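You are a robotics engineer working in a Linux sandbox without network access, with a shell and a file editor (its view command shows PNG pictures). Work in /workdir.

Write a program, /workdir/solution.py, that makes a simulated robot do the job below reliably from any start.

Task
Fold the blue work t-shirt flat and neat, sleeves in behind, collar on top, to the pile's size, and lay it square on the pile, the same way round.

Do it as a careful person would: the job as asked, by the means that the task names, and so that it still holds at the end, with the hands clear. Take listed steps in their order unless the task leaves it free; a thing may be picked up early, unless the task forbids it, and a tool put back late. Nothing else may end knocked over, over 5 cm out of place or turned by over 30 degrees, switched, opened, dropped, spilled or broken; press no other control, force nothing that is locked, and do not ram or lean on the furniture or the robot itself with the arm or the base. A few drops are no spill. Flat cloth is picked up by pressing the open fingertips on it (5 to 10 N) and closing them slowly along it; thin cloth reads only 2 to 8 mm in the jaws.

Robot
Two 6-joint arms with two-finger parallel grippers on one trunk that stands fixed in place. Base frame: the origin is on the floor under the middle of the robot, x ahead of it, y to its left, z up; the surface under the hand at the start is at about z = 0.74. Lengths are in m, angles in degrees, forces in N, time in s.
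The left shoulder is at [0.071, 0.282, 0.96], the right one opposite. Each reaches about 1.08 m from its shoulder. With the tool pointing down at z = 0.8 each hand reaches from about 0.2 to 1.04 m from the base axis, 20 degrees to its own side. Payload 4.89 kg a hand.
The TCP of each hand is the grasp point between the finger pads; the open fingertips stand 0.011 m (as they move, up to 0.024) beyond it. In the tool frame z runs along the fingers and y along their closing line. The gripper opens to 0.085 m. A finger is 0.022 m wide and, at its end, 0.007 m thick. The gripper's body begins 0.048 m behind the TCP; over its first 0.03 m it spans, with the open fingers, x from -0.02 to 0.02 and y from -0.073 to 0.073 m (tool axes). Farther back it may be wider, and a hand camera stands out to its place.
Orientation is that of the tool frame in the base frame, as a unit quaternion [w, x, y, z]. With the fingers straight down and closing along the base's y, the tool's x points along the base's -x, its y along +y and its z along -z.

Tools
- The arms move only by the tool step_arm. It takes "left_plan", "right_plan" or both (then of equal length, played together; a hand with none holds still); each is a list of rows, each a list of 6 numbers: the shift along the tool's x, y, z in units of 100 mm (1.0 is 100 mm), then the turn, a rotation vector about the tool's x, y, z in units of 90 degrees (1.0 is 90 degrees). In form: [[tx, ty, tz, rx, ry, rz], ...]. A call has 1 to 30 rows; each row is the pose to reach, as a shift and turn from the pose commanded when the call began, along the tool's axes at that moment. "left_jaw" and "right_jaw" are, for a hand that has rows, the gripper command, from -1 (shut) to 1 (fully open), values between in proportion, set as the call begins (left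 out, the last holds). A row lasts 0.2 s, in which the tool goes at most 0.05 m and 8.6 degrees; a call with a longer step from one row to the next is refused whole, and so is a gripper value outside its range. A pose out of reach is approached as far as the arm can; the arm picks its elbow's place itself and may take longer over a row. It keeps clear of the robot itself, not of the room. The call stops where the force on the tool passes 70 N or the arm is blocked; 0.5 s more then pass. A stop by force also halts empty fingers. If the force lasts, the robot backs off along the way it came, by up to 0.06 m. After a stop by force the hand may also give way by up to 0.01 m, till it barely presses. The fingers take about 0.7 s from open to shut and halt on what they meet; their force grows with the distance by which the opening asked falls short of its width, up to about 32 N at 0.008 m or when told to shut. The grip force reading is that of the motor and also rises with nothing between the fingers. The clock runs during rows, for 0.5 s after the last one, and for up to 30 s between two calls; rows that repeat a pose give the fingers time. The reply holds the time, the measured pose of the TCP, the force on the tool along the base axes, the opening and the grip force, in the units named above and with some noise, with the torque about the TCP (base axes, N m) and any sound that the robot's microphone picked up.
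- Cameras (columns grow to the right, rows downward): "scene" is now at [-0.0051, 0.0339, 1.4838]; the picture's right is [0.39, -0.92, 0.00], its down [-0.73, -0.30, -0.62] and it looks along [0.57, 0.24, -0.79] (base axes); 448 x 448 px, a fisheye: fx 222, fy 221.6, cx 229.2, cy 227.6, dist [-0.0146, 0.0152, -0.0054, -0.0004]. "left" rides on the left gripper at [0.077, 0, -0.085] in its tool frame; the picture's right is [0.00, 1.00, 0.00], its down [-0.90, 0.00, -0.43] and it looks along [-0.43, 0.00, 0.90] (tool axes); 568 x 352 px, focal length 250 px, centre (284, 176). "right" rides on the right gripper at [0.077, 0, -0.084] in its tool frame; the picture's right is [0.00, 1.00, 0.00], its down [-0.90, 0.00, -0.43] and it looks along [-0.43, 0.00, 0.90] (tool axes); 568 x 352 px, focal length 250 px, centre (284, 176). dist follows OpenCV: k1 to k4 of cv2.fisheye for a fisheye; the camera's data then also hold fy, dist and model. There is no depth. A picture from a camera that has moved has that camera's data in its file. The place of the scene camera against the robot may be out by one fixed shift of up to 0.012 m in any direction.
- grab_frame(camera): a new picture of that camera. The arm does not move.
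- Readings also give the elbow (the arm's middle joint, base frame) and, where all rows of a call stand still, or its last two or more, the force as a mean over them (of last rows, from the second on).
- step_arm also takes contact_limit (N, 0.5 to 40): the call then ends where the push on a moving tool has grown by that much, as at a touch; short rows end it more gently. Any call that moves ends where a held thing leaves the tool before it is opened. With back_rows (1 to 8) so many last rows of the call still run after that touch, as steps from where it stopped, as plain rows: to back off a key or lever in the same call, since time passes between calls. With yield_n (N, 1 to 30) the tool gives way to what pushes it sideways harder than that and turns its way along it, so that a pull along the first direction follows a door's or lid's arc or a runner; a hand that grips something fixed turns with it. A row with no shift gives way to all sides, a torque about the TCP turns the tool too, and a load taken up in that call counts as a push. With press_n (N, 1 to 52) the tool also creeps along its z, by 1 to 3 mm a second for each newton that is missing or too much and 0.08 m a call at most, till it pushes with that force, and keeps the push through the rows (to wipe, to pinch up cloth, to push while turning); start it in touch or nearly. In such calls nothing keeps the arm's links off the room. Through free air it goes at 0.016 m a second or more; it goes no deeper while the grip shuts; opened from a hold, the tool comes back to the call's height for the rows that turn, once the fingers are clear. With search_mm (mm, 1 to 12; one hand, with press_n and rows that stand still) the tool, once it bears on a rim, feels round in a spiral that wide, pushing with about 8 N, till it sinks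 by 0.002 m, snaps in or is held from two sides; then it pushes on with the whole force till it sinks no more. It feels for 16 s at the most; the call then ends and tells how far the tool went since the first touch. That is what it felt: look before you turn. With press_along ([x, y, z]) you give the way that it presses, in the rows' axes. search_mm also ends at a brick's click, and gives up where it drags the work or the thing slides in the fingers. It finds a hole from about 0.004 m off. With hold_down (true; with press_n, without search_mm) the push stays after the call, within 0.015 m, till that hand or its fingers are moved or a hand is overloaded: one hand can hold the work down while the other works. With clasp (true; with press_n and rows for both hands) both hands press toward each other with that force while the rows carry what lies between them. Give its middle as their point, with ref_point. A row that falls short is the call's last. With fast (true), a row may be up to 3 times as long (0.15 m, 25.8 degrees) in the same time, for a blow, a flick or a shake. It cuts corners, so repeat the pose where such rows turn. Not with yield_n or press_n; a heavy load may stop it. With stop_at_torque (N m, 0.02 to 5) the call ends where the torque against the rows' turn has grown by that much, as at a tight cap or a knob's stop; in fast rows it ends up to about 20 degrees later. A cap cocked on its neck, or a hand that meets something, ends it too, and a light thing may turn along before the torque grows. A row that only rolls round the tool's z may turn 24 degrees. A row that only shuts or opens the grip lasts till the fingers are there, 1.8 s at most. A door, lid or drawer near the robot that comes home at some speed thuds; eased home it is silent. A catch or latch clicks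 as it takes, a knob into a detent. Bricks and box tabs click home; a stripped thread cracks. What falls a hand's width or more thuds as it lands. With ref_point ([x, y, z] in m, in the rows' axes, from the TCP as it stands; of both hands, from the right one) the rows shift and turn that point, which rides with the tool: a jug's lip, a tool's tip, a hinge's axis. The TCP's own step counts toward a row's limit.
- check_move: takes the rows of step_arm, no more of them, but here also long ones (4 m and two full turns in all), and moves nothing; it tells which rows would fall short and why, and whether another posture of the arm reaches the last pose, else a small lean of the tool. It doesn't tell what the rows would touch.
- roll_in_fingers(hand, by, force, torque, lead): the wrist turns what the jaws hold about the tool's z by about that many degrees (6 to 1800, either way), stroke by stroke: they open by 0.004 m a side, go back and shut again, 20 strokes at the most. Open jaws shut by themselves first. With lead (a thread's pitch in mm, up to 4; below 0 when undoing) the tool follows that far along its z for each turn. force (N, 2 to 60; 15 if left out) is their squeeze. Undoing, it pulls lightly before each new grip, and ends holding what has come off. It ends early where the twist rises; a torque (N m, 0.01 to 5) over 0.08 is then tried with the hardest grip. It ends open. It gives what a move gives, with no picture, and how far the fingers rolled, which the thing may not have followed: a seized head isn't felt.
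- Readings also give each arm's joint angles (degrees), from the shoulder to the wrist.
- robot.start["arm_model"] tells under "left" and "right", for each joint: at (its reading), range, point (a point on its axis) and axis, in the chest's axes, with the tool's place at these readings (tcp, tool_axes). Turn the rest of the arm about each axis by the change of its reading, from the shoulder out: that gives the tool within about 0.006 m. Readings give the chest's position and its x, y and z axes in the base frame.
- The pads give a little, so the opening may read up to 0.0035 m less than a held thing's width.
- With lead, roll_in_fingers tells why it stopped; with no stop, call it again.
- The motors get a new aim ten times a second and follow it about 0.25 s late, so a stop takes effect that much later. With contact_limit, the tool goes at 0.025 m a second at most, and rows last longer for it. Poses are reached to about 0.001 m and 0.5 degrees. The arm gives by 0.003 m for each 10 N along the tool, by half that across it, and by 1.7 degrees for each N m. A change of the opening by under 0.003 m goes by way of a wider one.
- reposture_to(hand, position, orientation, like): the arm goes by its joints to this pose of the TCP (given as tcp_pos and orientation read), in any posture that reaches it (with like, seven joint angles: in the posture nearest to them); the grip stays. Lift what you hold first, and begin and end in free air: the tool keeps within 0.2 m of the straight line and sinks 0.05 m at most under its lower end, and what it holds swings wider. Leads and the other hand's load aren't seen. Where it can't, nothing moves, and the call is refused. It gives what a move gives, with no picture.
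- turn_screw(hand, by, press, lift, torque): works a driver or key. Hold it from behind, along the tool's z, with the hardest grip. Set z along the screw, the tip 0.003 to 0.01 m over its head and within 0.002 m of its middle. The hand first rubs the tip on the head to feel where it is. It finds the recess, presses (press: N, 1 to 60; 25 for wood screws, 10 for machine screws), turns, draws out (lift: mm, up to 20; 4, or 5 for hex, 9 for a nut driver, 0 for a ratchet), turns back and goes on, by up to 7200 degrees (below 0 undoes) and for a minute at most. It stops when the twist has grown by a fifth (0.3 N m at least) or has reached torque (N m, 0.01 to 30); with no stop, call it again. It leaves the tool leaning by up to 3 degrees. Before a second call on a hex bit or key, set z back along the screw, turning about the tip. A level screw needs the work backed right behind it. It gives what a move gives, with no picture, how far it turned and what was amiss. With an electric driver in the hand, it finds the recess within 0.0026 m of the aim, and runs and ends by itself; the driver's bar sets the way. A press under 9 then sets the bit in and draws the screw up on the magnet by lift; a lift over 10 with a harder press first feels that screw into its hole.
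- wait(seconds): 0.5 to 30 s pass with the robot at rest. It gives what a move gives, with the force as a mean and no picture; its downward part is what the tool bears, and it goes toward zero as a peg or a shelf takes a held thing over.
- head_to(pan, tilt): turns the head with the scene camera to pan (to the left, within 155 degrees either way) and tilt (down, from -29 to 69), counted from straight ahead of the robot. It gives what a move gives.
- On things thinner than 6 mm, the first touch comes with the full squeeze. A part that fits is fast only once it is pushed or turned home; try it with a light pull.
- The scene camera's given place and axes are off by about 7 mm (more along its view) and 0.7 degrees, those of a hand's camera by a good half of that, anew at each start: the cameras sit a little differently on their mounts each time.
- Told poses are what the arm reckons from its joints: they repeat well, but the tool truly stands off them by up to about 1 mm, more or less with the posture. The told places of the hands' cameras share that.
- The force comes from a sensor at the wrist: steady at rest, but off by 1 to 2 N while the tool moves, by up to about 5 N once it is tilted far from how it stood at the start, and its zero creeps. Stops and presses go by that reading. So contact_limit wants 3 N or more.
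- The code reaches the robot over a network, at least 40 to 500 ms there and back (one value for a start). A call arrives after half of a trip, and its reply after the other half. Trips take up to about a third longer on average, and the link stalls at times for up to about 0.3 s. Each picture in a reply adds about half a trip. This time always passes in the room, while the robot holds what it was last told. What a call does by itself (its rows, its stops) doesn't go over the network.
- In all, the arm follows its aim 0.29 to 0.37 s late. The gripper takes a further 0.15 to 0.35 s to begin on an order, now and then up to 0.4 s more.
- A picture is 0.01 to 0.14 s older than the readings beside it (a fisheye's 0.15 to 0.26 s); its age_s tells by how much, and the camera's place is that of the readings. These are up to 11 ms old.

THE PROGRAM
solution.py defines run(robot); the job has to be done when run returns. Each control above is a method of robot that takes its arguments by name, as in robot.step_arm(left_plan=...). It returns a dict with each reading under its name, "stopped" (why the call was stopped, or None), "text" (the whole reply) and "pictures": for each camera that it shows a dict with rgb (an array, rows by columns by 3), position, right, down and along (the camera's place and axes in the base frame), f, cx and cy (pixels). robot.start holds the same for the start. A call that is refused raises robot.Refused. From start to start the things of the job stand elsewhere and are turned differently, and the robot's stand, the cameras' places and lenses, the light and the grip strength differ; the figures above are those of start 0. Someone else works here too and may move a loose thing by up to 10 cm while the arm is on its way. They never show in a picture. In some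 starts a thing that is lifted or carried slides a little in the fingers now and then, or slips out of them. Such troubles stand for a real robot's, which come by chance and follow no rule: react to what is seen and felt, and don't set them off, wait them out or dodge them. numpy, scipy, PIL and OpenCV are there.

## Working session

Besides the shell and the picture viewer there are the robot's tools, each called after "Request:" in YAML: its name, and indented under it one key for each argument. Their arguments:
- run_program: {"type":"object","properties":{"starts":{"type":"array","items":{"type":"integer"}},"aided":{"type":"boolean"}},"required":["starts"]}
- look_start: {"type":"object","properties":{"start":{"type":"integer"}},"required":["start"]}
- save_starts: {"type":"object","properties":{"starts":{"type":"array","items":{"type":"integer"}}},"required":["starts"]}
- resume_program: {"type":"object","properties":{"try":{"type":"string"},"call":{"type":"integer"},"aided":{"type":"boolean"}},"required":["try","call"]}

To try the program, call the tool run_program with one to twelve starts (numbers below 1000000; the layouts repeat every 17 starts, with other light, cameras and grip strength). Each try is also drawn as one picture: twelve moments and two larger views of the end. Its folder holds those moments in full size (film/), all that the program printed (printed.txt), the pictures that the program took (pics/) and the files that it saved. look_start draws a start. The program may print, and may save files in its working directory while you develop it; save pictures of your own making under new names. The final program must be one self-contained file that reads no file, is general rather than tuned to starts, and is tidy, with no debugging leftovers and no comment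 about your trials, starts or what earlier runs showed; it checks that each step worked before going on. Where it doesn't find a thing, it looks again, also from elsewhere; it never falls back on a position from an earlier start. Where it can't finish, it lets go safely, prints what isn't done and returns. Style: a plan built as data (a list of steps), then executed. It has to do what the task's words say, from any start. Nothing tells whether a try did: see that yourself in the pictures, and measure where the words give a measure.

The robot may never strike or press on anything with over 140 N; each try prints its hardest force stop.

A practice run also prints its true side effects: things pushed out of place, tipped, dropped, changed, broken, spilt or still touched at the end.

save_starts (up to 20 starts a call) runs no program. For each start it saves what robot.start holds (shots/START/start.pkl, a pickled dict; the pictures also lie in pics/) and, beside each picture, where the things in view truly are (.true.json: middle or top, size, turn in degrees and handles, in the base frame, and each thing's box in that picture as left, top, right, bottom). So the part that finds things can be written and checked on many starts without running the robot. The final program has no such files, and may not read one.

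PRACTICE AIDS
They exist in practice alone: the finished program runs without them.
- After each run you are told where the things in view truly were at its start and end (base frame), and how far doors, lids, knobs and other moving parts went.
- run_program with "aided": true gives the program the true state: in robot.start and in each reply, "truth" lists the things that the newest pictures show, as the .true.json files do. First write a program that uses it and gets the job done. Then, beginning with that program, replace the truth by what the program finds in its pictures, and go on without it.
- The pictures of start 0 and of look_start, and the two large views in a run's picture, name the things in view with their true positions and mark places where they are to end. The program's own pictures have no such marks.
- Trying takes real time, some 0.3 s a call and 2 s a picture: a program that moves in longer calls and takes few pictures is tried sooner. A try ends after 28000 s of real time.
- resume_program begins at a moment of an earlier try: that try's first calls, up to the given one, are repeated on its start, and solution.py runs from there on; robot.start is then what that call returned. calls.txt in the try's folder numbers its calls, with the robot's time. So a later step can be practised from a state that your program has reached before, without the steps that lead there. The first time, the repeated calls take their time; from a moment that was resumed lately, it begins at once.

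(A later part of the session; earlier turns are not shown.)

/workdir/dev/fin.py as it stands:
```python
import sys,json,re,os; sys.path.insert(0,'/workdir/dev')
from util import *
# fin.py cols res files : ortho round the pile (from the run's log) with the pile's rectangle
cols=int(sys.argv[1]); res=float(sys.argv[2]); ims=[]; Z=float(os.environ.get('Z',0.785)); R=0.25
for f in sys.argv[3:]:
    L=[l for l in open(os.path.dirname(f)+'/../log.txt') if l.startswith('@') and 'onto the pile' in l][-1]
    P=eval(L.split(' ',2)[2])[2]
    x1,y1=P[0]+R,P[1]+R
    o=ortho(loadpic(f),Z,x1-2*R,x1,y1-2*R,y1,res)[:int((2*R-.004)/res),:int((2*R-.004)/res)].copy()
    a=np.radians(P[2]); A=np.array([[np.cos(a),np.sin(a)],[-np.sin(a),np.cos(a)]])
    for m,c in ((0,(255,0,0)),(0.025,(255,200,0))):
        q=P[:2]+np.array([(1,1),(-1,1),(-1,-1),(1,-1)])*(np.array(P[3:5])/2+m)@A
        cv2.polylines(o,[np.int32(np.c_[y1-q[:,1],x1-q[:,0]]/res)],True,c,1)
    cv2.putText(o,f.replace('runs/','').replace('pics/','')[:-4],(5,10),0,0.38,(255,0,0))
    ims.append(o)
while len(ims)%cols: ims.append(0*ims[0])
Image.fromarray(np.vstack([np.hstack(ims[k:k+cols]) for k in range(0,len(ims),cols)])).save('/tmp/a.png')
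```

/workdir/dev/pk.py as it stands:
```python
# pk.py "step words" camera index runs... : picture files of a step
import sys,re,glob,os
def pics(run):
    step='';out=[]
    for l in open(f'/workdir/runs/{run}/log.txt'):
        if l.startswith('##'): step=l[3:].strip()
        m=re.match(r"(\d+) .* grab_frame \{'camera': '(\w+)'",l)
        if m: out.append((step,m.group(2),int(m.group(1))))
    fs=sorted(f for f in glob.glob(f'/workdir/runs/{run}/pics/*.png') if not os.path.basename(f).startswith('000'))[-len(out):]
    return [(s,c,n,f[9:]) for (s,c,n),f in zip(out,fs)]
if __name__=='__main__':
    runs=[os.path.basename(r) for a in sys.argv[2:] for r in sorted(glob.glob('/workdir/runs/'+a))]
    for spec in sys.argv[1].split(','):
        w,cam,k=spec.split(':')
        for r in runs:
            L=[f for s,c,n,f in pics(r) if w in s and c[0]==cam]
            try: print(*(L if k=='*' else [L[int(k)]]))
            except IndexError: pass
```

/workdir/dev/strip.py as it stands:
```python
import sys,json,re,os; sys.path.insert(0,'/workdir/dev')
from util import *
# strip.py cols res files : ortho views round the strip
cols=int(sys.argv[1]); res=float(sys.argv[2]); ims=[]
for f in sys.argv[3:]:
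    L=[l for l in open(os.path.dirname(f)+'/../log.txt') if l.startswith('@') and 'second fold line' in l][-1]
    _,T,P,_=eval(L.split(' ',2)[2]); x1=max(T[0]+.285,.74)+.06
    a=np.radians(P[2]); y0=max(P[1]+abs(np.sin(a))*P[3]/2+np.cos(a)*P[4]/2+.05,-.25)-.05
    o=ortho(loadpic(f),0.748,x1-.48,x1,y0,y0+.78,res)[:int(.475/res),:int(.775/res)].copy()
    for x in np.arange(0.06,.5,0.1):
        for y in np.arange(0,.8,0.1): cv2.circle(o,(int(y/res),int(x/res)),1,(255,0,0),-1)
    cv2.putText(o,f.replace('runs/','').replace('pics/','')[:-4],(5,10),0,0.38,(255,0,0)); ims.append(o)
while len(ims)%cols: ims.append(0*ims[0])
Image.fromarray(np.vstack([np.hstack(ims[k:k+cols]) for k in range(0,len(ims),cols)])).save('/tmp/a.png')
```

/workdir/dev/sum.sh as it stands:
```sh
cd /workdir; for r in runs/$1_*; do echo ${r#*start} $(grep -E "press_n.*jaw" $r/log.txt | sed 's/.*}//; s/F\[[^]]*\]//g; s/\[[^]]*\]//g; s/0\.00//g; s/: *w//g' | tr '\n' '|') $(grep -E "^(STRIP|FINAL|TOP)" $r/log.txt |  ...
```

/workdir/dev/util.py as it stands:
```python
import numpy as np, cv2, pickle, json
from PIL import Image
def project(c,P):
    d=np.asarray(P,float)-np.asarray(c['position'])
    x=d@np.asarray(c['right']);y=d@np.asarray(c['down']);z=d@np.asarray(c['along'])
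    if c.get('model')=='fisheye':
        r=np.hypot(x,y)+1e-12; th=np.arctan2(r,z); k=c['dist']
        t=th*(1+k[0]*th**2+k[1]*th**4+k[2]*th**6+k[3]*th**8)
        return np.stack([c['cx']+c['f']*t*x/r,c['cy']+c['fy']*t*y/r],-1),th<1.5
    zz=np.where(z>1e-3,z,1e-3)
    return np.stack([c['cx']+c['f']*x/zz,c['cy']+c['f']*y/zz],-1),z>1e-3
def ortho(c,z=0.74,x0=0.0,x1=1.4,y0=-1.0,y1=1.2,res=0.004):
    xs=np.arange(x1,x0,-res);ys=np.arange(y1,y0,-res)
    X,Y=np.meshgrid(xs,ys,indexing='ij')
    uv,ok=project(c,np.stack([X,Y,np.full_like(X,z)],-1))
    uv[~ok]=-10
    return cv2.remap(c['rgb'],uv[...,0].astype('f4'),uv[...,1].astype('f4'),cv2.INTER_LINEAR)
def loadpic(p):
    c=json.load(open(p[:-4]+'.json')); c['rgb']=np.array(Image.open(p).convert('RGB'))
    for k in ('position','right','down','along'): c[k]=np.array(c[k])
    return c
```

Request:
run_program:
  starts: [69,71,75,76,80,81,82,84]
  aided: true

```text
start 69: the program ran to its end; ended at 374 s after 191 calls; force stops 0; side effects: none; picture: runs/029_start69/film.png
truly, at the start (base frame, m): blue work t-shirt middle [0.686, -0.116, 0.781], its own corners (two of the hem, then the upper outer ends) [[0.576, -0.026, 0.742], [0.693, -0.1, 0.741], [0.578, -0.156, 0.743], [0.651, -0.018, 0.741]], the middle of its top edge [0.813, -0.176, 0.749], 13% lying open; folded work t-shirt middle [0.765, -0.476, 0.769], turned -91.0 degrees; folded work t-shirt middle [0.771, -0.486, 0.749], turned -94.0 degrees
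truly, at the end (base frame, m): blue work t-shirt middle [0.762, -0.482, 0.792], its own corners (two of the hem, then the upper outer ends) [[0.918, -0.389, 0.786], [0.915, -0.532, 0.781], [0.849, -0.478, 0.795], [0.839, -0.48, 0.809]], the middle of its top edge [0.938, -0.472, 0.783], 28% lying open
{}
The shirt lies folded on the pile.

start 71: the program ran to its end; ended at 335 s after 195 calls; force stops 0; side effects: none; picture: runs/029_start71/film.png
truly, at the start (base frame, m): blue work t-shirt middle [0.706, -0.01, 0.781], its own corners (two of the hem, then the upper outer ends) [[0.566, 0.014, 0.742], [0.704, 0.008, 0.741], [0.632, -0.098, 0.743], [0.627, 0.059, 0.741]], the middle of its top edge [0.846, 0.001, 0.749], 13% lying open; folded work t-shirt middle [0.745, -0.392, 0.769], turned -100.0 degrees; folded work t-shirt middle [0.748, -0.4, 0.749], turned -103.0 degrees
truly, at the end (base frame, m): blue work t-shirt middle [0.744, -0.405, 0.795], its own corners (two of the hem, then the upper outer ends) [[0.902, -0.343, 0.79], [0.887, -0.512, 0.781], [0.823, -0.433, 0.808], [0.829, -0.396, 0.804]], the middle of its top edge [0.91, -0.439, 0.781], 28% lying open
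{}
Could not pinch the hem on the first fold line: the fingers hold too little cloth
The shirt lies folded on the pile.

start 75: the program ran to its end; ended at 394 s after 182 calls; force stops 0; side effects: none; picture: runs/029_start75/film.png
truly, at the start (base frame, m): blue work t-shirt middle [0.741, 0.06, 0.781], its own corners (two of the hem, then the upper outer ends) [[0.608, 0.11, 0.742], [0.742, 0.078, 0.741], [0.652, -0.013, 0.743], [0.676, 0.142, 0.741]], the middle of its top edge [0.881, 0.046, 0.749], 13% lying open
truly, at the end (base frame, m): blue work t-shirt middle [0.861, -0.445, 0.793], its own corners (two of the hem, then the upper outer ends) [[0.986, -0.343, 0.786], [0.991, -0.459, 0.794], [0.978, -0.448, 0.797], [0.929, -0.385, 0.816]], the middle of its top edge [1.037, -0.406, 0.781], 29% lying open
{}
The shirt lies folded on the pile.

start 76: the program ran to its end; ended at 354 s after 191 calls; force stops 0; side effects: none; picture: runs/029_start76/film.png
truly, at the start (base frame, m): blue work t-shirt middle [0.824, 0.298, 0.781], its own corners (two of the hem, then the upper outer ends) [[0.701, 0.37, 0.742], [0.828, 0.316, 0.741], [0.723, 0.242, 0.743], [0.773, 0.39, 0.741]], the middle of its top edge [0.958, 0.26, 0.749], 13% lying open
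truly, at the end (base frame, m): blue work t-shirt middle [0.822, -0.04, 0.795], its own corners (two of the hem, then the upper outer ends) [[0.988, 0.055, 0.787], [0.977, -0.085, 0.781], [0.894, -0.056, 0.787], [0.901, 0.002, 0.805]], the middle of its top edge [0.987, -0.077, 0.781], 26% lying open
{}
The shirt lies folded on the pile.

start 80: the program ran to its end; ended at 300 s after 179 calls; force stops 0; side effects: none; picture: runs/029_start80/film.png
truly, at the start (base frame, m): blue work t-shirt middle [0.707, -0.117, 0.781], its own corners (two of the hem, then the upper outer ends) [[0.579, -0.054, 0.742], [0.71, -0.099, 0.741], [0.611, -0.18, 0.743], [0.65, -0.029, 0.741]], the middle of its top edge [0.844, -0.145, 0.749], 13% lying open; folded work t-shirt middle [0.709, -0.379, 0.769], turned -87.0 degrees; folded work t-shirt middle [0.714, -0.384, 0.749], turned -89.0 degrees
truly, at the end (base frame, m): blue work t-shirt middle [0.699, -0.393, 0.793], its own corners (two of the hem, then the upper outer ends) [[0.86, -0.27, 0.812], [0.856, -0.439, 0.785], [0.784, -0.401, 0.786], [0.76, -0.431, 0.793]], the middle of its top edge [0.868, -0.373, 0.781], 28% lying open
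{}
The shirt lies folded on the pile.

start 81: the program ran to its end; ended at 297 s after 185 calls; force stops 0; side effects: none; picture: runs/029_start81/film.png
truly, at the start (base frame, m): blue work t-shirt middle [0.714, -0.026, 0.781], its own corners (two of the hem, then the upper outer ends) [[0.571, -0.016, 0.742], [0.709, -0.008, 0.741], [0.648, -0.121, 0.743], [0.627, 0.034, 0.741]], the middle of its top edge [0.851, -0.001, 0.749], 13% lying open; folded work t-shirt middle [0.777, -0.33, 0.769], turned -80.0 degrees; folded work t-shirt middle [0.782, -0.329, 0.749], turned -82.0 degrees
truly, at the end (base frame, m): blue work t-shirt middle [0.765, -0.349, 0.793], its own corners (two of the hem, then the upper outer ends) [[0.906, -0.194, 0.797], [0.933, -0.37, 0.785], [0.852, -0.321, 0.795], [0.838, -0.352, 0.8]], the middle of its top edge [0.943, -0.315, 0.781], 28% lying open
{}
The shirt lies folded on the pile.

start 82: the program ran to its end; ended at 308 s after 183 calls; force stops 0; side effects: none; picture: runs/029_start82/film.png
truly, at the start (base frame, m): blue work t-shirt middle [0.373, -0.162, 0.781], its own corners (two of the hem, then the upper outer ends) [[0.235, -0.125, 0.742], [0.372, -0.144, 0.741], [0.29, -0.242, 0.743], [0.3, -0.087, 0.741]], the middle of its top edge [0.513, -0.164, 0.749], 13% lying open; folded work t-shirt middle [0.502, -0.54, 0.769], turned -106.0 degrees; folded work t-shirt middle [0.502, -0.542, 0.749], turned -108.0 degrees
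truly, at the end (base frame, m): blue work t-shirt middle [0.442, -0.554, 0.791], its own corners (two of the hem, then the upper outer ends) [[0.628, -0.476, 0.793], [0.578, -0.672, 0.782], [0.518, -0.577, 0.784], [0.545, -0.501, 0.809]], the middle of its top edge [0.611, -0.615, 0.781], 30% lying open
{}
The shirt lies folded on the pile.

start 84: the program ran to its end; ended at 347 s after 182 calls; force stops 0; side effects: none; picture: runs/029_start84/film.png
truly, at the start (base frame, m): blue work t-shirt middle [0.668, 0.182, 0.781], its own corners (two of the hem, then the upper outer ends) [[0.527, 0.197, 0.742], [0.665, 0.2, 0.741], [0.6, 0.09, 0.743], [0.585, 0.245, 0.741]], the middle of its top edge [0.807, 0.202, 0.749], 13% lying open; folded work t-shirt middle [0.845, -0.133, 0.769], turned -85.0 degrees
truly, at the end (base frame, m): blue work t-shirt middle [0.811, -0.14, 0.793], its own corners (two of the hem, then the upper outer ends) [[0.947, -0.071, 0.788], [0.958, -0.222, 0.791], [0.901, -0.142, 0.788], [0.887, -0.118, 0.799]], the middle of its top edge [0.986, -0.096, 0.781], 28% lying open
{}
The shirt lies folded on the pile.
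```

```bash
cd /workdir; cp dev/job.py dev/job_029.py; sh dev/sum.sh 029; rm -f /tmp/a.png; Z=0.795 python3 dev/fin.py 4 0.00105 $(python3 dev/pk.py "check the folded:r:0" "029_*"); for r in runs/029_*; do grep -A1 "^FINAL" $r/log.txt | tail -1| sed 's/.*taken//' | cut -c100-420; done
```

```text
69 l63 | r36 | l33 | l4 r4 | l4 | r36 | l53 | r36 | l79 r76 | TOP .780 STRIP .257 .280 FINAL .010 179 [.008 .011]
71 l36 | r27 | l36 | l44 r4 | l32 | r32 | r4 | l32 | r48 | l76 r71 | TOP .781 STRIP .262 .290 FINAL .013 107 [ .016 -.004]
75 l4 | r36 | l28 | l24 r32 | l28 | r32 | l4 | r52 | l72 r72 | TOP .781 STRIP .260 .285 FINAL .020 183 [.019 .003]
76 l44 | r48 | l4 | l4 r4 | l4 | r36 | l4 | r44 | l8 r84 | TOP .780 STRIP .267 .297 FINAL .013 187 [-.001 -.001]
80 l39 | r36 | l31 | l47 r44 | l23 | r36 | l39 | r52 | l75 r75 | TOP .780 STRIP .260 .282 FINAL .017 146 [ .005 -.004]
81 l35 | r24 | l35 | l4 r35 | l48 | r35 | l4 | r44 | l77 r97 | TOP .780 STRIP .255 .277 FINAL .017 139 [.007 .008]
82 l44 | r48 | l33 | l44 r44 | l4 | r44 | l4 | r35 | l68 r97 | TOP .780 STRIP .272 .299 FINAL .022 123 [-0.01 -.016]
84 l32 | r4 | l45 | l51 r56 | l32 | r35 | l51 | r48 | l8 r72 | TOP .780 STRIP .260 .283 FINAL .012 166 [.011 .013]
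 [0.762, -0.368, 0.782], 0.28, 0.819, [[0.748, -0.245, 0.791], [0.431, -0.239, 0.804], [0.419, -0.499, 0.786], [0.742, -0.517, 0.783]])
.779, -0.335, 0.781], 0.28, 0.827, [[0.787, -0.194, 0.809], [0.487, -0.152, 0.799], [0.436, -0.412, 0.803], [0.761, -0.454, 0.792]])
 [0.885, -0.255, 0.781], 0.29, 0.824, [[0.898, -0.408, 0.774], [0.86, -0.139, 0.807], [0.531, -0.186, 0.805], [0.568, -0.448, 0.793]])
[0.89, -0.278, 0.781], 0.26, 0.836, [[0.891, -0.406, 0.803], [0.869, -0.126, 0.781], [0.556, -0.145, 0.807], [0.593, -0.397, 0.809]])
.805, -0.352, 0.781], 0.28, 0.831, [[0.8, -0.507, 0.788], [0.794, -0.227, 0.798], [0.482, -0.235, 0.802], [0.486, -0.508, 0.784]])
903, -0.28, 0.781], 0.29, 0.821, [[0.91, -0.411, 0.789], [0.868, -0.145, 0.795], [0.544, -0.206, 0.808], [0.588, -0.46, 0.789]])
0.708, -0.438, 0.781], 0.29, 0.823, [[0.699, -0.29, 0.791], [0.401, -0.242, 0.793], [0.358, -0.524, 0.79], [0.67, -0.57, 0.789]])
[0.92, -0.18, 0.781], 0.28, 0.821, [[0.916, -0.331, 0.786], [0.902, -0.067, 0.797], [0.578, -0.1, 0.799], [0.595, -0.358, 0.793]])
```

View /tmp/a.png

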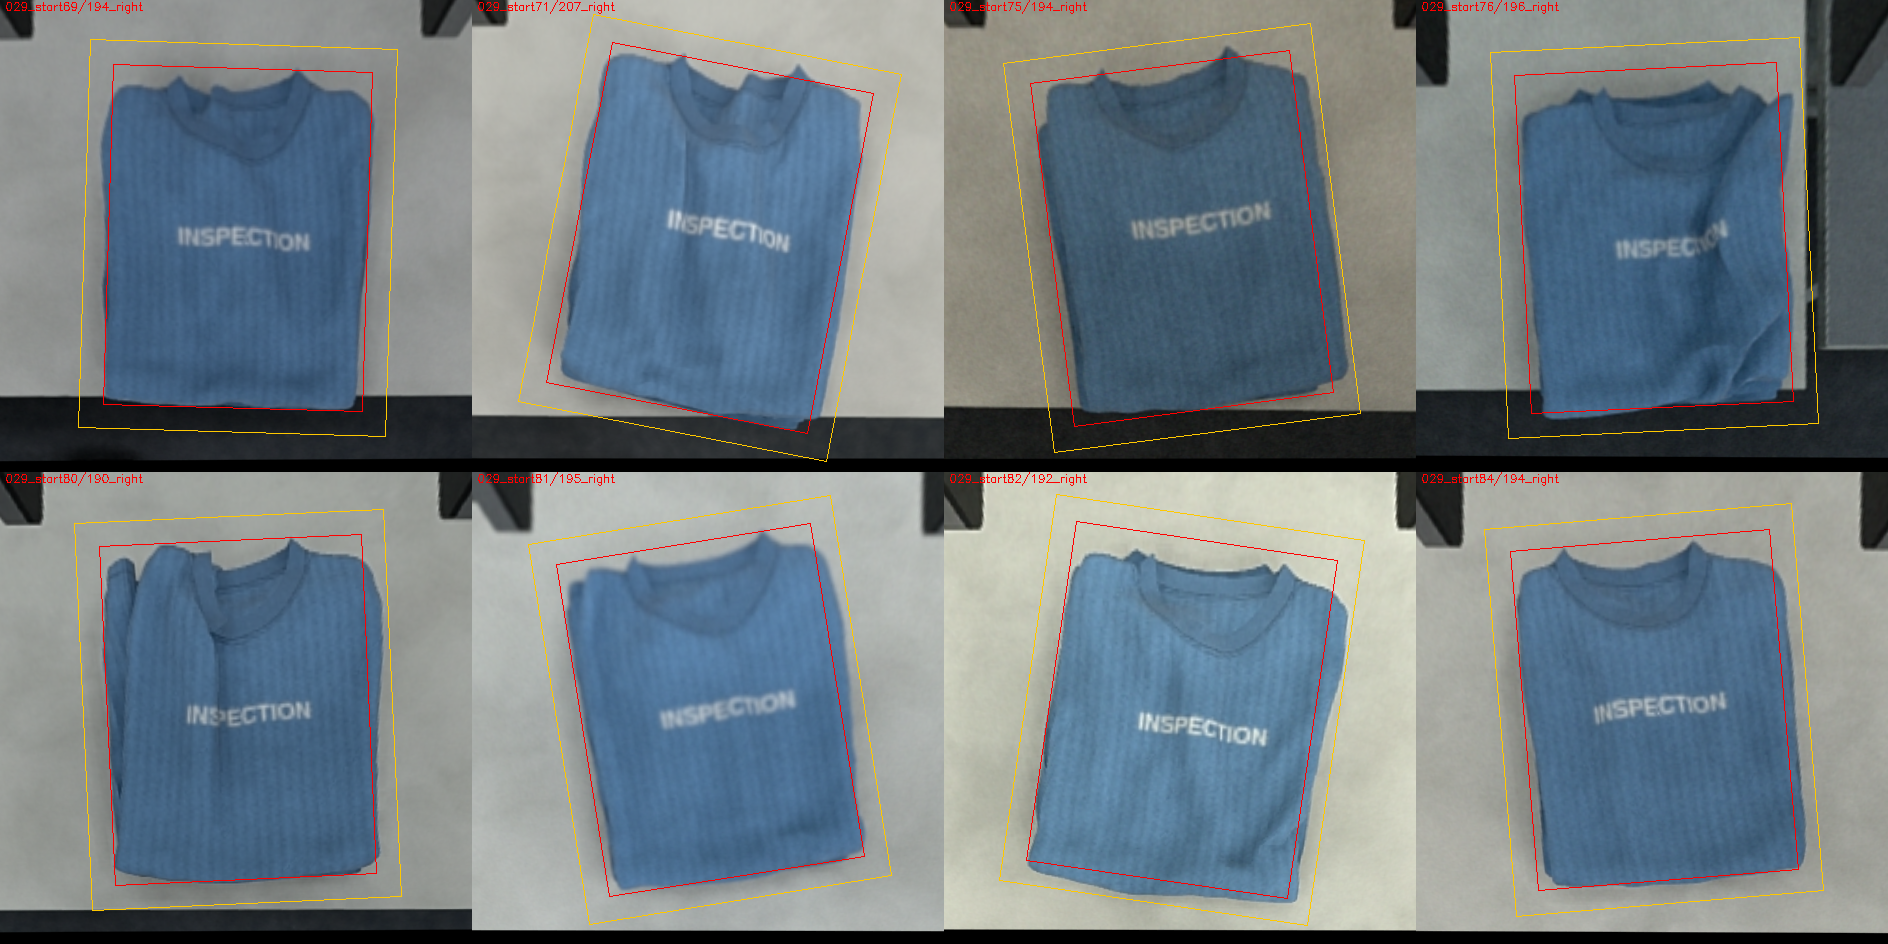

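```bash
cd /workdir && rm -f /tmp/a.png; python3 dev/strip.py 4 0.0017 $(python3 dev/pk.py "pinch the second:l:0,pinch the cross:l:0" "029_*"); cat dev/crop.py
```

```text
import sys,json,re,os; sys.path.insert(0,'/workdir/dev')
from util import *
# crop.py cols height files: scene pictures cropped round the table, hand pictures whole
cols=int(sys.argv[1]); H=int(sys.argv[2]); ims=[]; W=int(H*1.3)
b=[int(v) for v in os.environ.get('B','90,40,390,290').split(',')]
for f in sys.argv[3:]:
    o=np.array(Image.open(f).convert('RGB'))
    o=o[b[1]:b[3],b[0]:b[2]] if 'scene' in f else o[:,55:-55]
    o=cv2.resize(o,(W,H),interpolation=cv2.INTER_CUBIC)
    cv2.putText(o,f.replace('runs/','').replace('pics/','')[:-4],(2,10),0,0.38,(255,0,0)); ims.append(o)
while len(ims)%cols: ims.append(0*ims[0])
Image.fromarray(np.vstack([np.hstack(ims[k:k+cols]) for k in range(0,len(ims),cols)])).save('/tmp/a.png')
```

View /tmp/a.png

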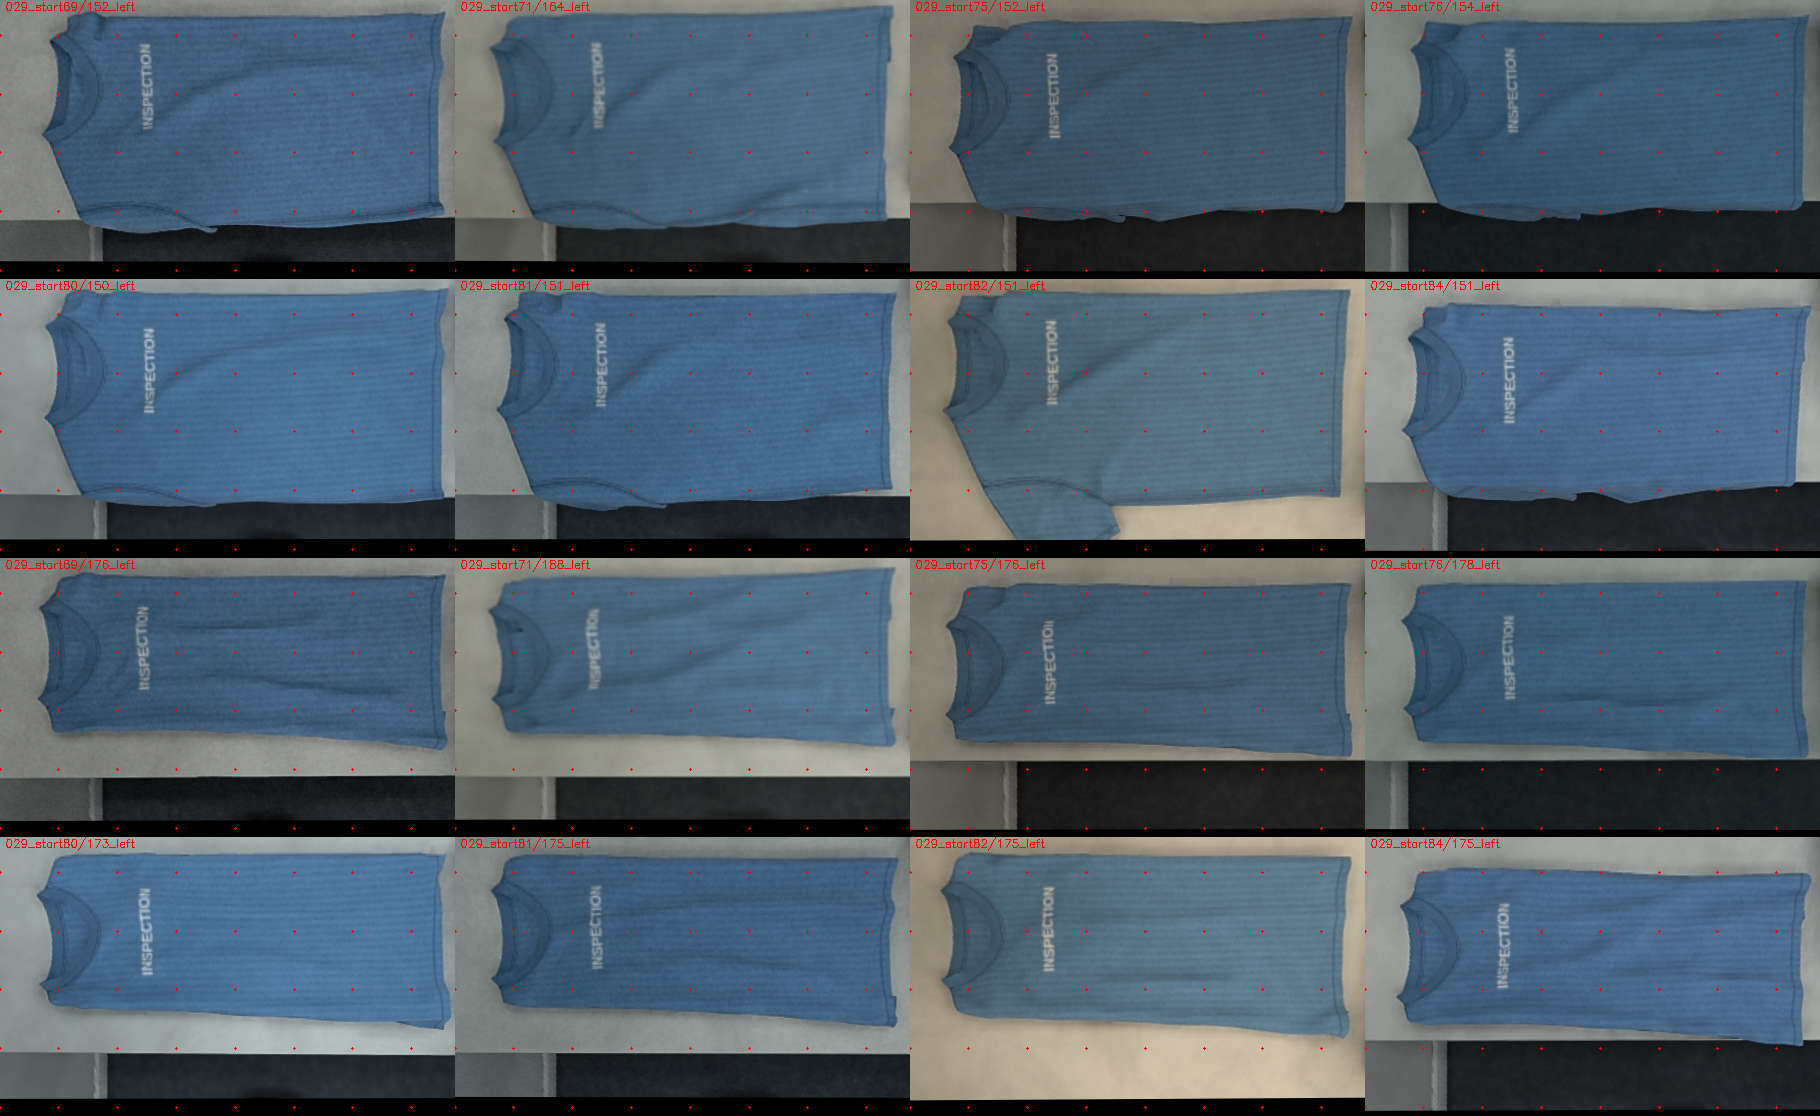

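```bash
cd /workdir && rm -f /tmp/a.png; B=150,20,430,235 python3 dev/crop.py 4 350 $(for r in 76 80 69; do python3 dev/pk.py "onto the pile:s:*" "029_start$r"; done); for r in 76 80 69; do grep -A22 "^## fold the shirt onto" runs/029_start$r/log.txt | grep -E "TILT|step_arm" | sed 's/\[[0-9]*r [0-9.]*s\] step_arm//' | cut -c1-200 | head -6; done
```

```text
157  {'right_plan': 8, 'left_plan': 8} l:[0.592, 0.249, 1.15] F[5.3, 1.0, -1.3] w0.0076 r:[0.725, 0.247, 1.146] F[-5.4, 0.2, -1.2] w0.008 
159  {'right_plan': 23, 'left_plan': 23} l:[0.925, -0.183, 1.149] F[-4.9, -1.6, 3.6] w0.0072 r:[0.931, -0.316, 1.149] F[-0.3, 4.2, 1.0] w0.0072 
TILT [ 55. -44.] [66. -4.]
161  {'right_plan': 13, 'left_plan': 13} l:[0.573, -0.199, 0.819] F[-2.7, -5.8, 2.0] w0.0072 r:[0.581, -0.332, 0.819] F[0.4, 8.0, 2.2] w0.0072 
TILT [ 1. 20.  0.] [51. 18. 22.] [-86.  36. -18.] [-36.  58. -15.]
163  {'left_plan': 1, 'left_jaw': -0.06, 'right_plan': 1, 'right_jaw': -0.06} l:[0.573, -0.199, 0.818] F[-2.8, 0.8, 2.3] w0.0404 r:[0.581, -0.332, 0.818] F[0.0, 1.6, 1.1] w0.04 
153  {'right_plan': 8, 'left_plan': 8} l:[0.546, 0.142, 1.15] F[0.5, 0.6, -1.5] w0.0068 r:[0.681, 0.141, 1.15] F[0.4, 0.6, -1.8] w0.0073 
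155  {'right_plan': 21, 'left_plan': 21} l:[0.842, -0.287, 1.149] F[-1.8, 0.2, -1.7] w0.0068 r:[0.851, -0.423, 1.15] F[0.0, 0.8, -1.6] w0.0073 
TILT [ 65. -45.] [35. 12.]
157  {'right_plan': 13, 'left_plan': 13} l:[0.486, -0.305, 0.82] F[-0.2, 0.9, 0.0] w0.0068 r:[0.492, -0.441, 0.819] F[2.0, 0.7, -0.8] w0.0073 
TILT [-0. 20. -0.] [180. -10.   0.] [-89.  35. -18.] [91. 35. 12.]
159  {'left_plan': 1, 'left_jaw': -0.06, 'right_plan': 1, 'right_jaw': -0.06} l:[0.486, -0.305, 0.82] F[-0.7, 0.9, -0.1] w0.0408 r:[0.493, -0.441, 0.819] F[0.7, 0.5, -0.1] w0.0403 
157  {'right_plan': 8, 'left_plan': 8} l:[0.551, 0.129, 1.15] F[0.5, -0.7, -1.8] w0.0076 r:[0.678, 0.128, 1.149] F[-0.8, 0.8, -0.7] w0.0073 
159  {'right_plan': 19, 'left_plan': 19} l:[0.808, -0.316, 1.151] F[2.6, 0.3, -3.4] w0.0073 r:[0.809, -0.442, 1.151] F[0.3, 1.1, 0.3] w0.0069 
TILT [ 55. -50.] [35.  9.]
161  {'right_plan': 13, 'left_plan': 13} l:[0.449, -0.304, 0.819] F[3.1, 0.8, 1.1] w0.0076 r:[0.445, -0.432, 0.819] F[1.8, 1.1, 1.3] w0.0073 
TILT [-0. 28. -0.] [180. -10.   0.] [-94.  15. -28.] [86. 18.  9.]
163  {'left_plan': 1, 'left_jaw': -0.06, 'right_plan': 1, 'right_jaw': -0.06} l:[0.449, -0.304, 0.818] F[1.9, 0.9, -0.7] w0.0403 r:[0.445, -0.432, 0.818] F[0.4, 1.0, 0.5] w0.0399 
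```

View /tmp/a.png

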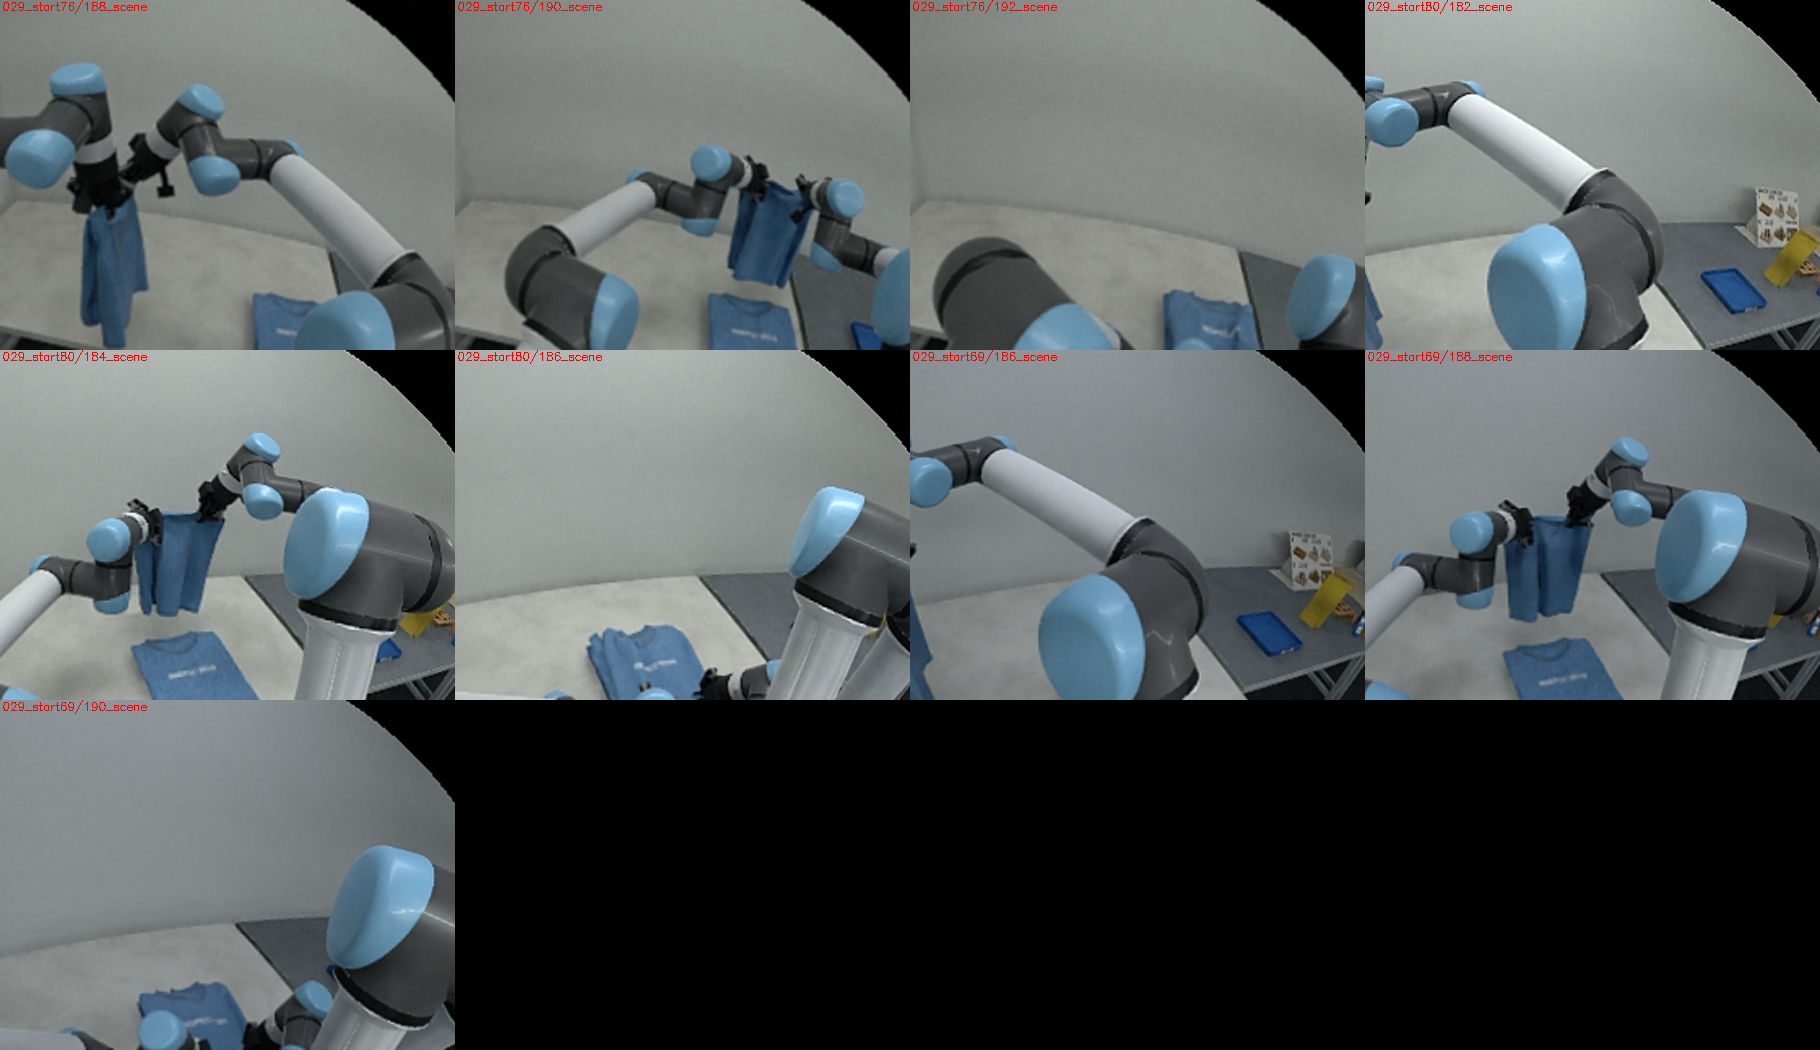

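```bash
cd /workdir && for r in runs/029_* runs/026_*; do echo ${r#*start} $(grep "^@.*onto the pile" $r/log.txt | sed "s/.*pile', //; s/, \['.*//") $(grep -B4 "^## fold the shirt onto" $r/log.txt | grep press_n | sed 's/.*}//; s/F\[[^]]*\]//g') $(grep TILT $r/log.txt | sed 's/TILT//; s/\. */ /g' | cut -c1-38); done
```

```text
69 [0.425, 1.19, -0.8018, 0.5982], [0.6057, -0.373, -1.7176, 0.3568, 0.2727] l:[0.575, 0.128, 0.77] w0.0079 r:[0.696, 0.128, 0.77] w0.0076 [ 55 -50 ] [35 9 ] [-0 28 -0 ] [180 -10 0 ] [-94 15 -28
71 [0.425, 1.1675, -0.6915, 0.7135], [0.6241, -0.3054, -11.0079, 0.3643, 0.2795] l:[0.568, 0.22, 0.77] w0.0076 r:[0.694, 0.223, 0.769] w0.0071 [ 42 -54 ] [34 -7 ] [ 1 35 1 ] [181 -0 -0 ] [-103 27 -41
75 [0.525, 1.2975, -0.6829, 0.7221], [0.7191, -0.2831, 7.3579, 0.3626, 0.2743] l:[0.623, 0.232, 0.77] w0.0072 r:[0.745, 0.233, 0.77] w0.0072 [ 55 -42 ] [38 -5 ] [-0 35 -0 ] [190 10 2 ] [-84 38 -30 ]
76 [0.575, 1.3875, -0.467, 0.978], [0.7356, -0.258, 2.7765, 0.3561, 0.2752] l:[0.671, 0.248, 0.77] w0.008 r:[0.8, 0.246, 0.77] w0.0084 [ 55 -44 ] [66 -4 ] [ 1 20 0 ] [51 18 22 ] [-86 36 -18 ]
80 [0.4275, 1.1875, -0.787, 0.6305], [0.6477, -0.3651, 2.6399, 0.3565, 0.2749] l:[0.568, 0.14, 0.771] w0.0075 r:[0.699, 0.142, 0.77] w0.0075 [ 65 -45 ] [35 12 ] [-0 20 -0 ] [180 -10 0 ] [-89 35 -18
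81 [0.43, 1.195, -0.6897, 0.7153], [0.7335, -0.3003, 9.1311, 0.354, 0.2705] l:[0.574, 0.225, 0.77] w0.0077 r:[0.69, 0.224, 0.769] w0.0097 [ 64 -47 ] [35 6 ] [-1 35 -0 ] [179 -0 0 ] [-84 38 -29 ]
82 [0.1725, 0.935, -0.829, 0.566], [0.5546, -0.4091, -8.3929, 0.3591, 0.2765] l:[0.559, 0.122, 0.768] w0.0068 r:[0.699, 0.121, 0.77] w0.0097 [ 52 -51 ] [38 15 ] [-0 10 -0 ] [180 -20 0 ] [-97 7 -11 ]
84 [0.4725, 1.2875, -0.5632, 0.8693], [0.7546, -0.2086, 4.7778, 0.3579, 0.2734] l:[0.561, 0.309, 0.769] w0.008 r:[0.679, 0.305, 0.769] w0.0072 [ 53 -39 ] [ 36 -17 ] [-12 39 -8 ] [178 20 -1 ] [-96 31 -37
51 [0.5275, 1.29, -0.7155, 0.7145], [0.7446, -0.3144, 16.7337, 0.3554, 0.2693] l:[0.612, 0.206, 0.769] w0.0067 r:[0.753, 0.207, 0.771] w0.0081 [-0 40 -0 ] [-0 10 -0 ] [-75 44 -29 ]
53 [0.235, 0.9375, -0.8197, 0.5703], [0.5511, -0.4548, 5.3221, 0.3606, 0.2767] l:[0.528, 0.064, 0.77] w0.0073 r:[0.68, 0.06, 0.771] w0.0077 [-2 10 -0 ] [ -2 -20 1 ] [-85 1 -10 ]
55 [0.52, 1.2625, -0.5976, 0.7899], [0.7519, -0.306, 18.6639, 0.3603, 0.2734] l:[0.599, 0.234, 0.77] w0.0067 r:[0.746, 0.234, 0.769] w0.0067 [ 0 35 0 ] [10 10 2 ] [-72 44 -22 ] [
56 [0.2325, 0.975, -0.6884, 0.7216], [0.5229, -0.2918, 12.1215, 0.3578, 0.2736] l:[0.532, 0.238, 0.769] w0.0075 r:[0.672, 0.234, 0.769] w0.0061 [-2 28 -1 ] [-2 0 0 ] [-79 14 -26 ] [
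60 [0.4775, 1.22, -0.6625, 0.74], [0.7879, -0.2643, 15.2734, 0.3598, 0.2726] l:[0.554, 0.273, 0.769] w0.0065 r:[0.717, 0.272, 0.77] w0.0065 [-1 35 -1 ] [-1 20 -0 ] [-77 42 -25 ]
61 [0.235, 0.99, -0.7095, 0.688], [0.4835, -0.2889, -2.0072, 0.3573, 0.274] l:[0.552, 0.209, 0.771] w0.0075 r:[0.695, 0.206, 0.768] w0.0065 [-2 28 -1 ] [-2 0 0 ] [-93 -1 -28 ] [
62 [0.33, 1.075, -0.7027, 0.6948], [0.607, -0.2963, -0.0016, 0.3641, 0.2776] l:[0.53, 0.191, 0.771] w0.0092 r:[0.68, 0.188, 0.769] w0.0097 [-1 20 -0 ] [ -1 -10 0 ] [-91 17 -20
66 [0.23, 0.9975, -0.6946, 0.7179], [0.5144, -0.3477, 19.625, 0.356, 0.2713] l:[0.523, 0.193, 0.769] w0.0072 r:[0.688, 0.191, 0.769] w0.0068 [-1 10 -0 ] [ -1 -10 0 ] [-71 3 -9 ]
```

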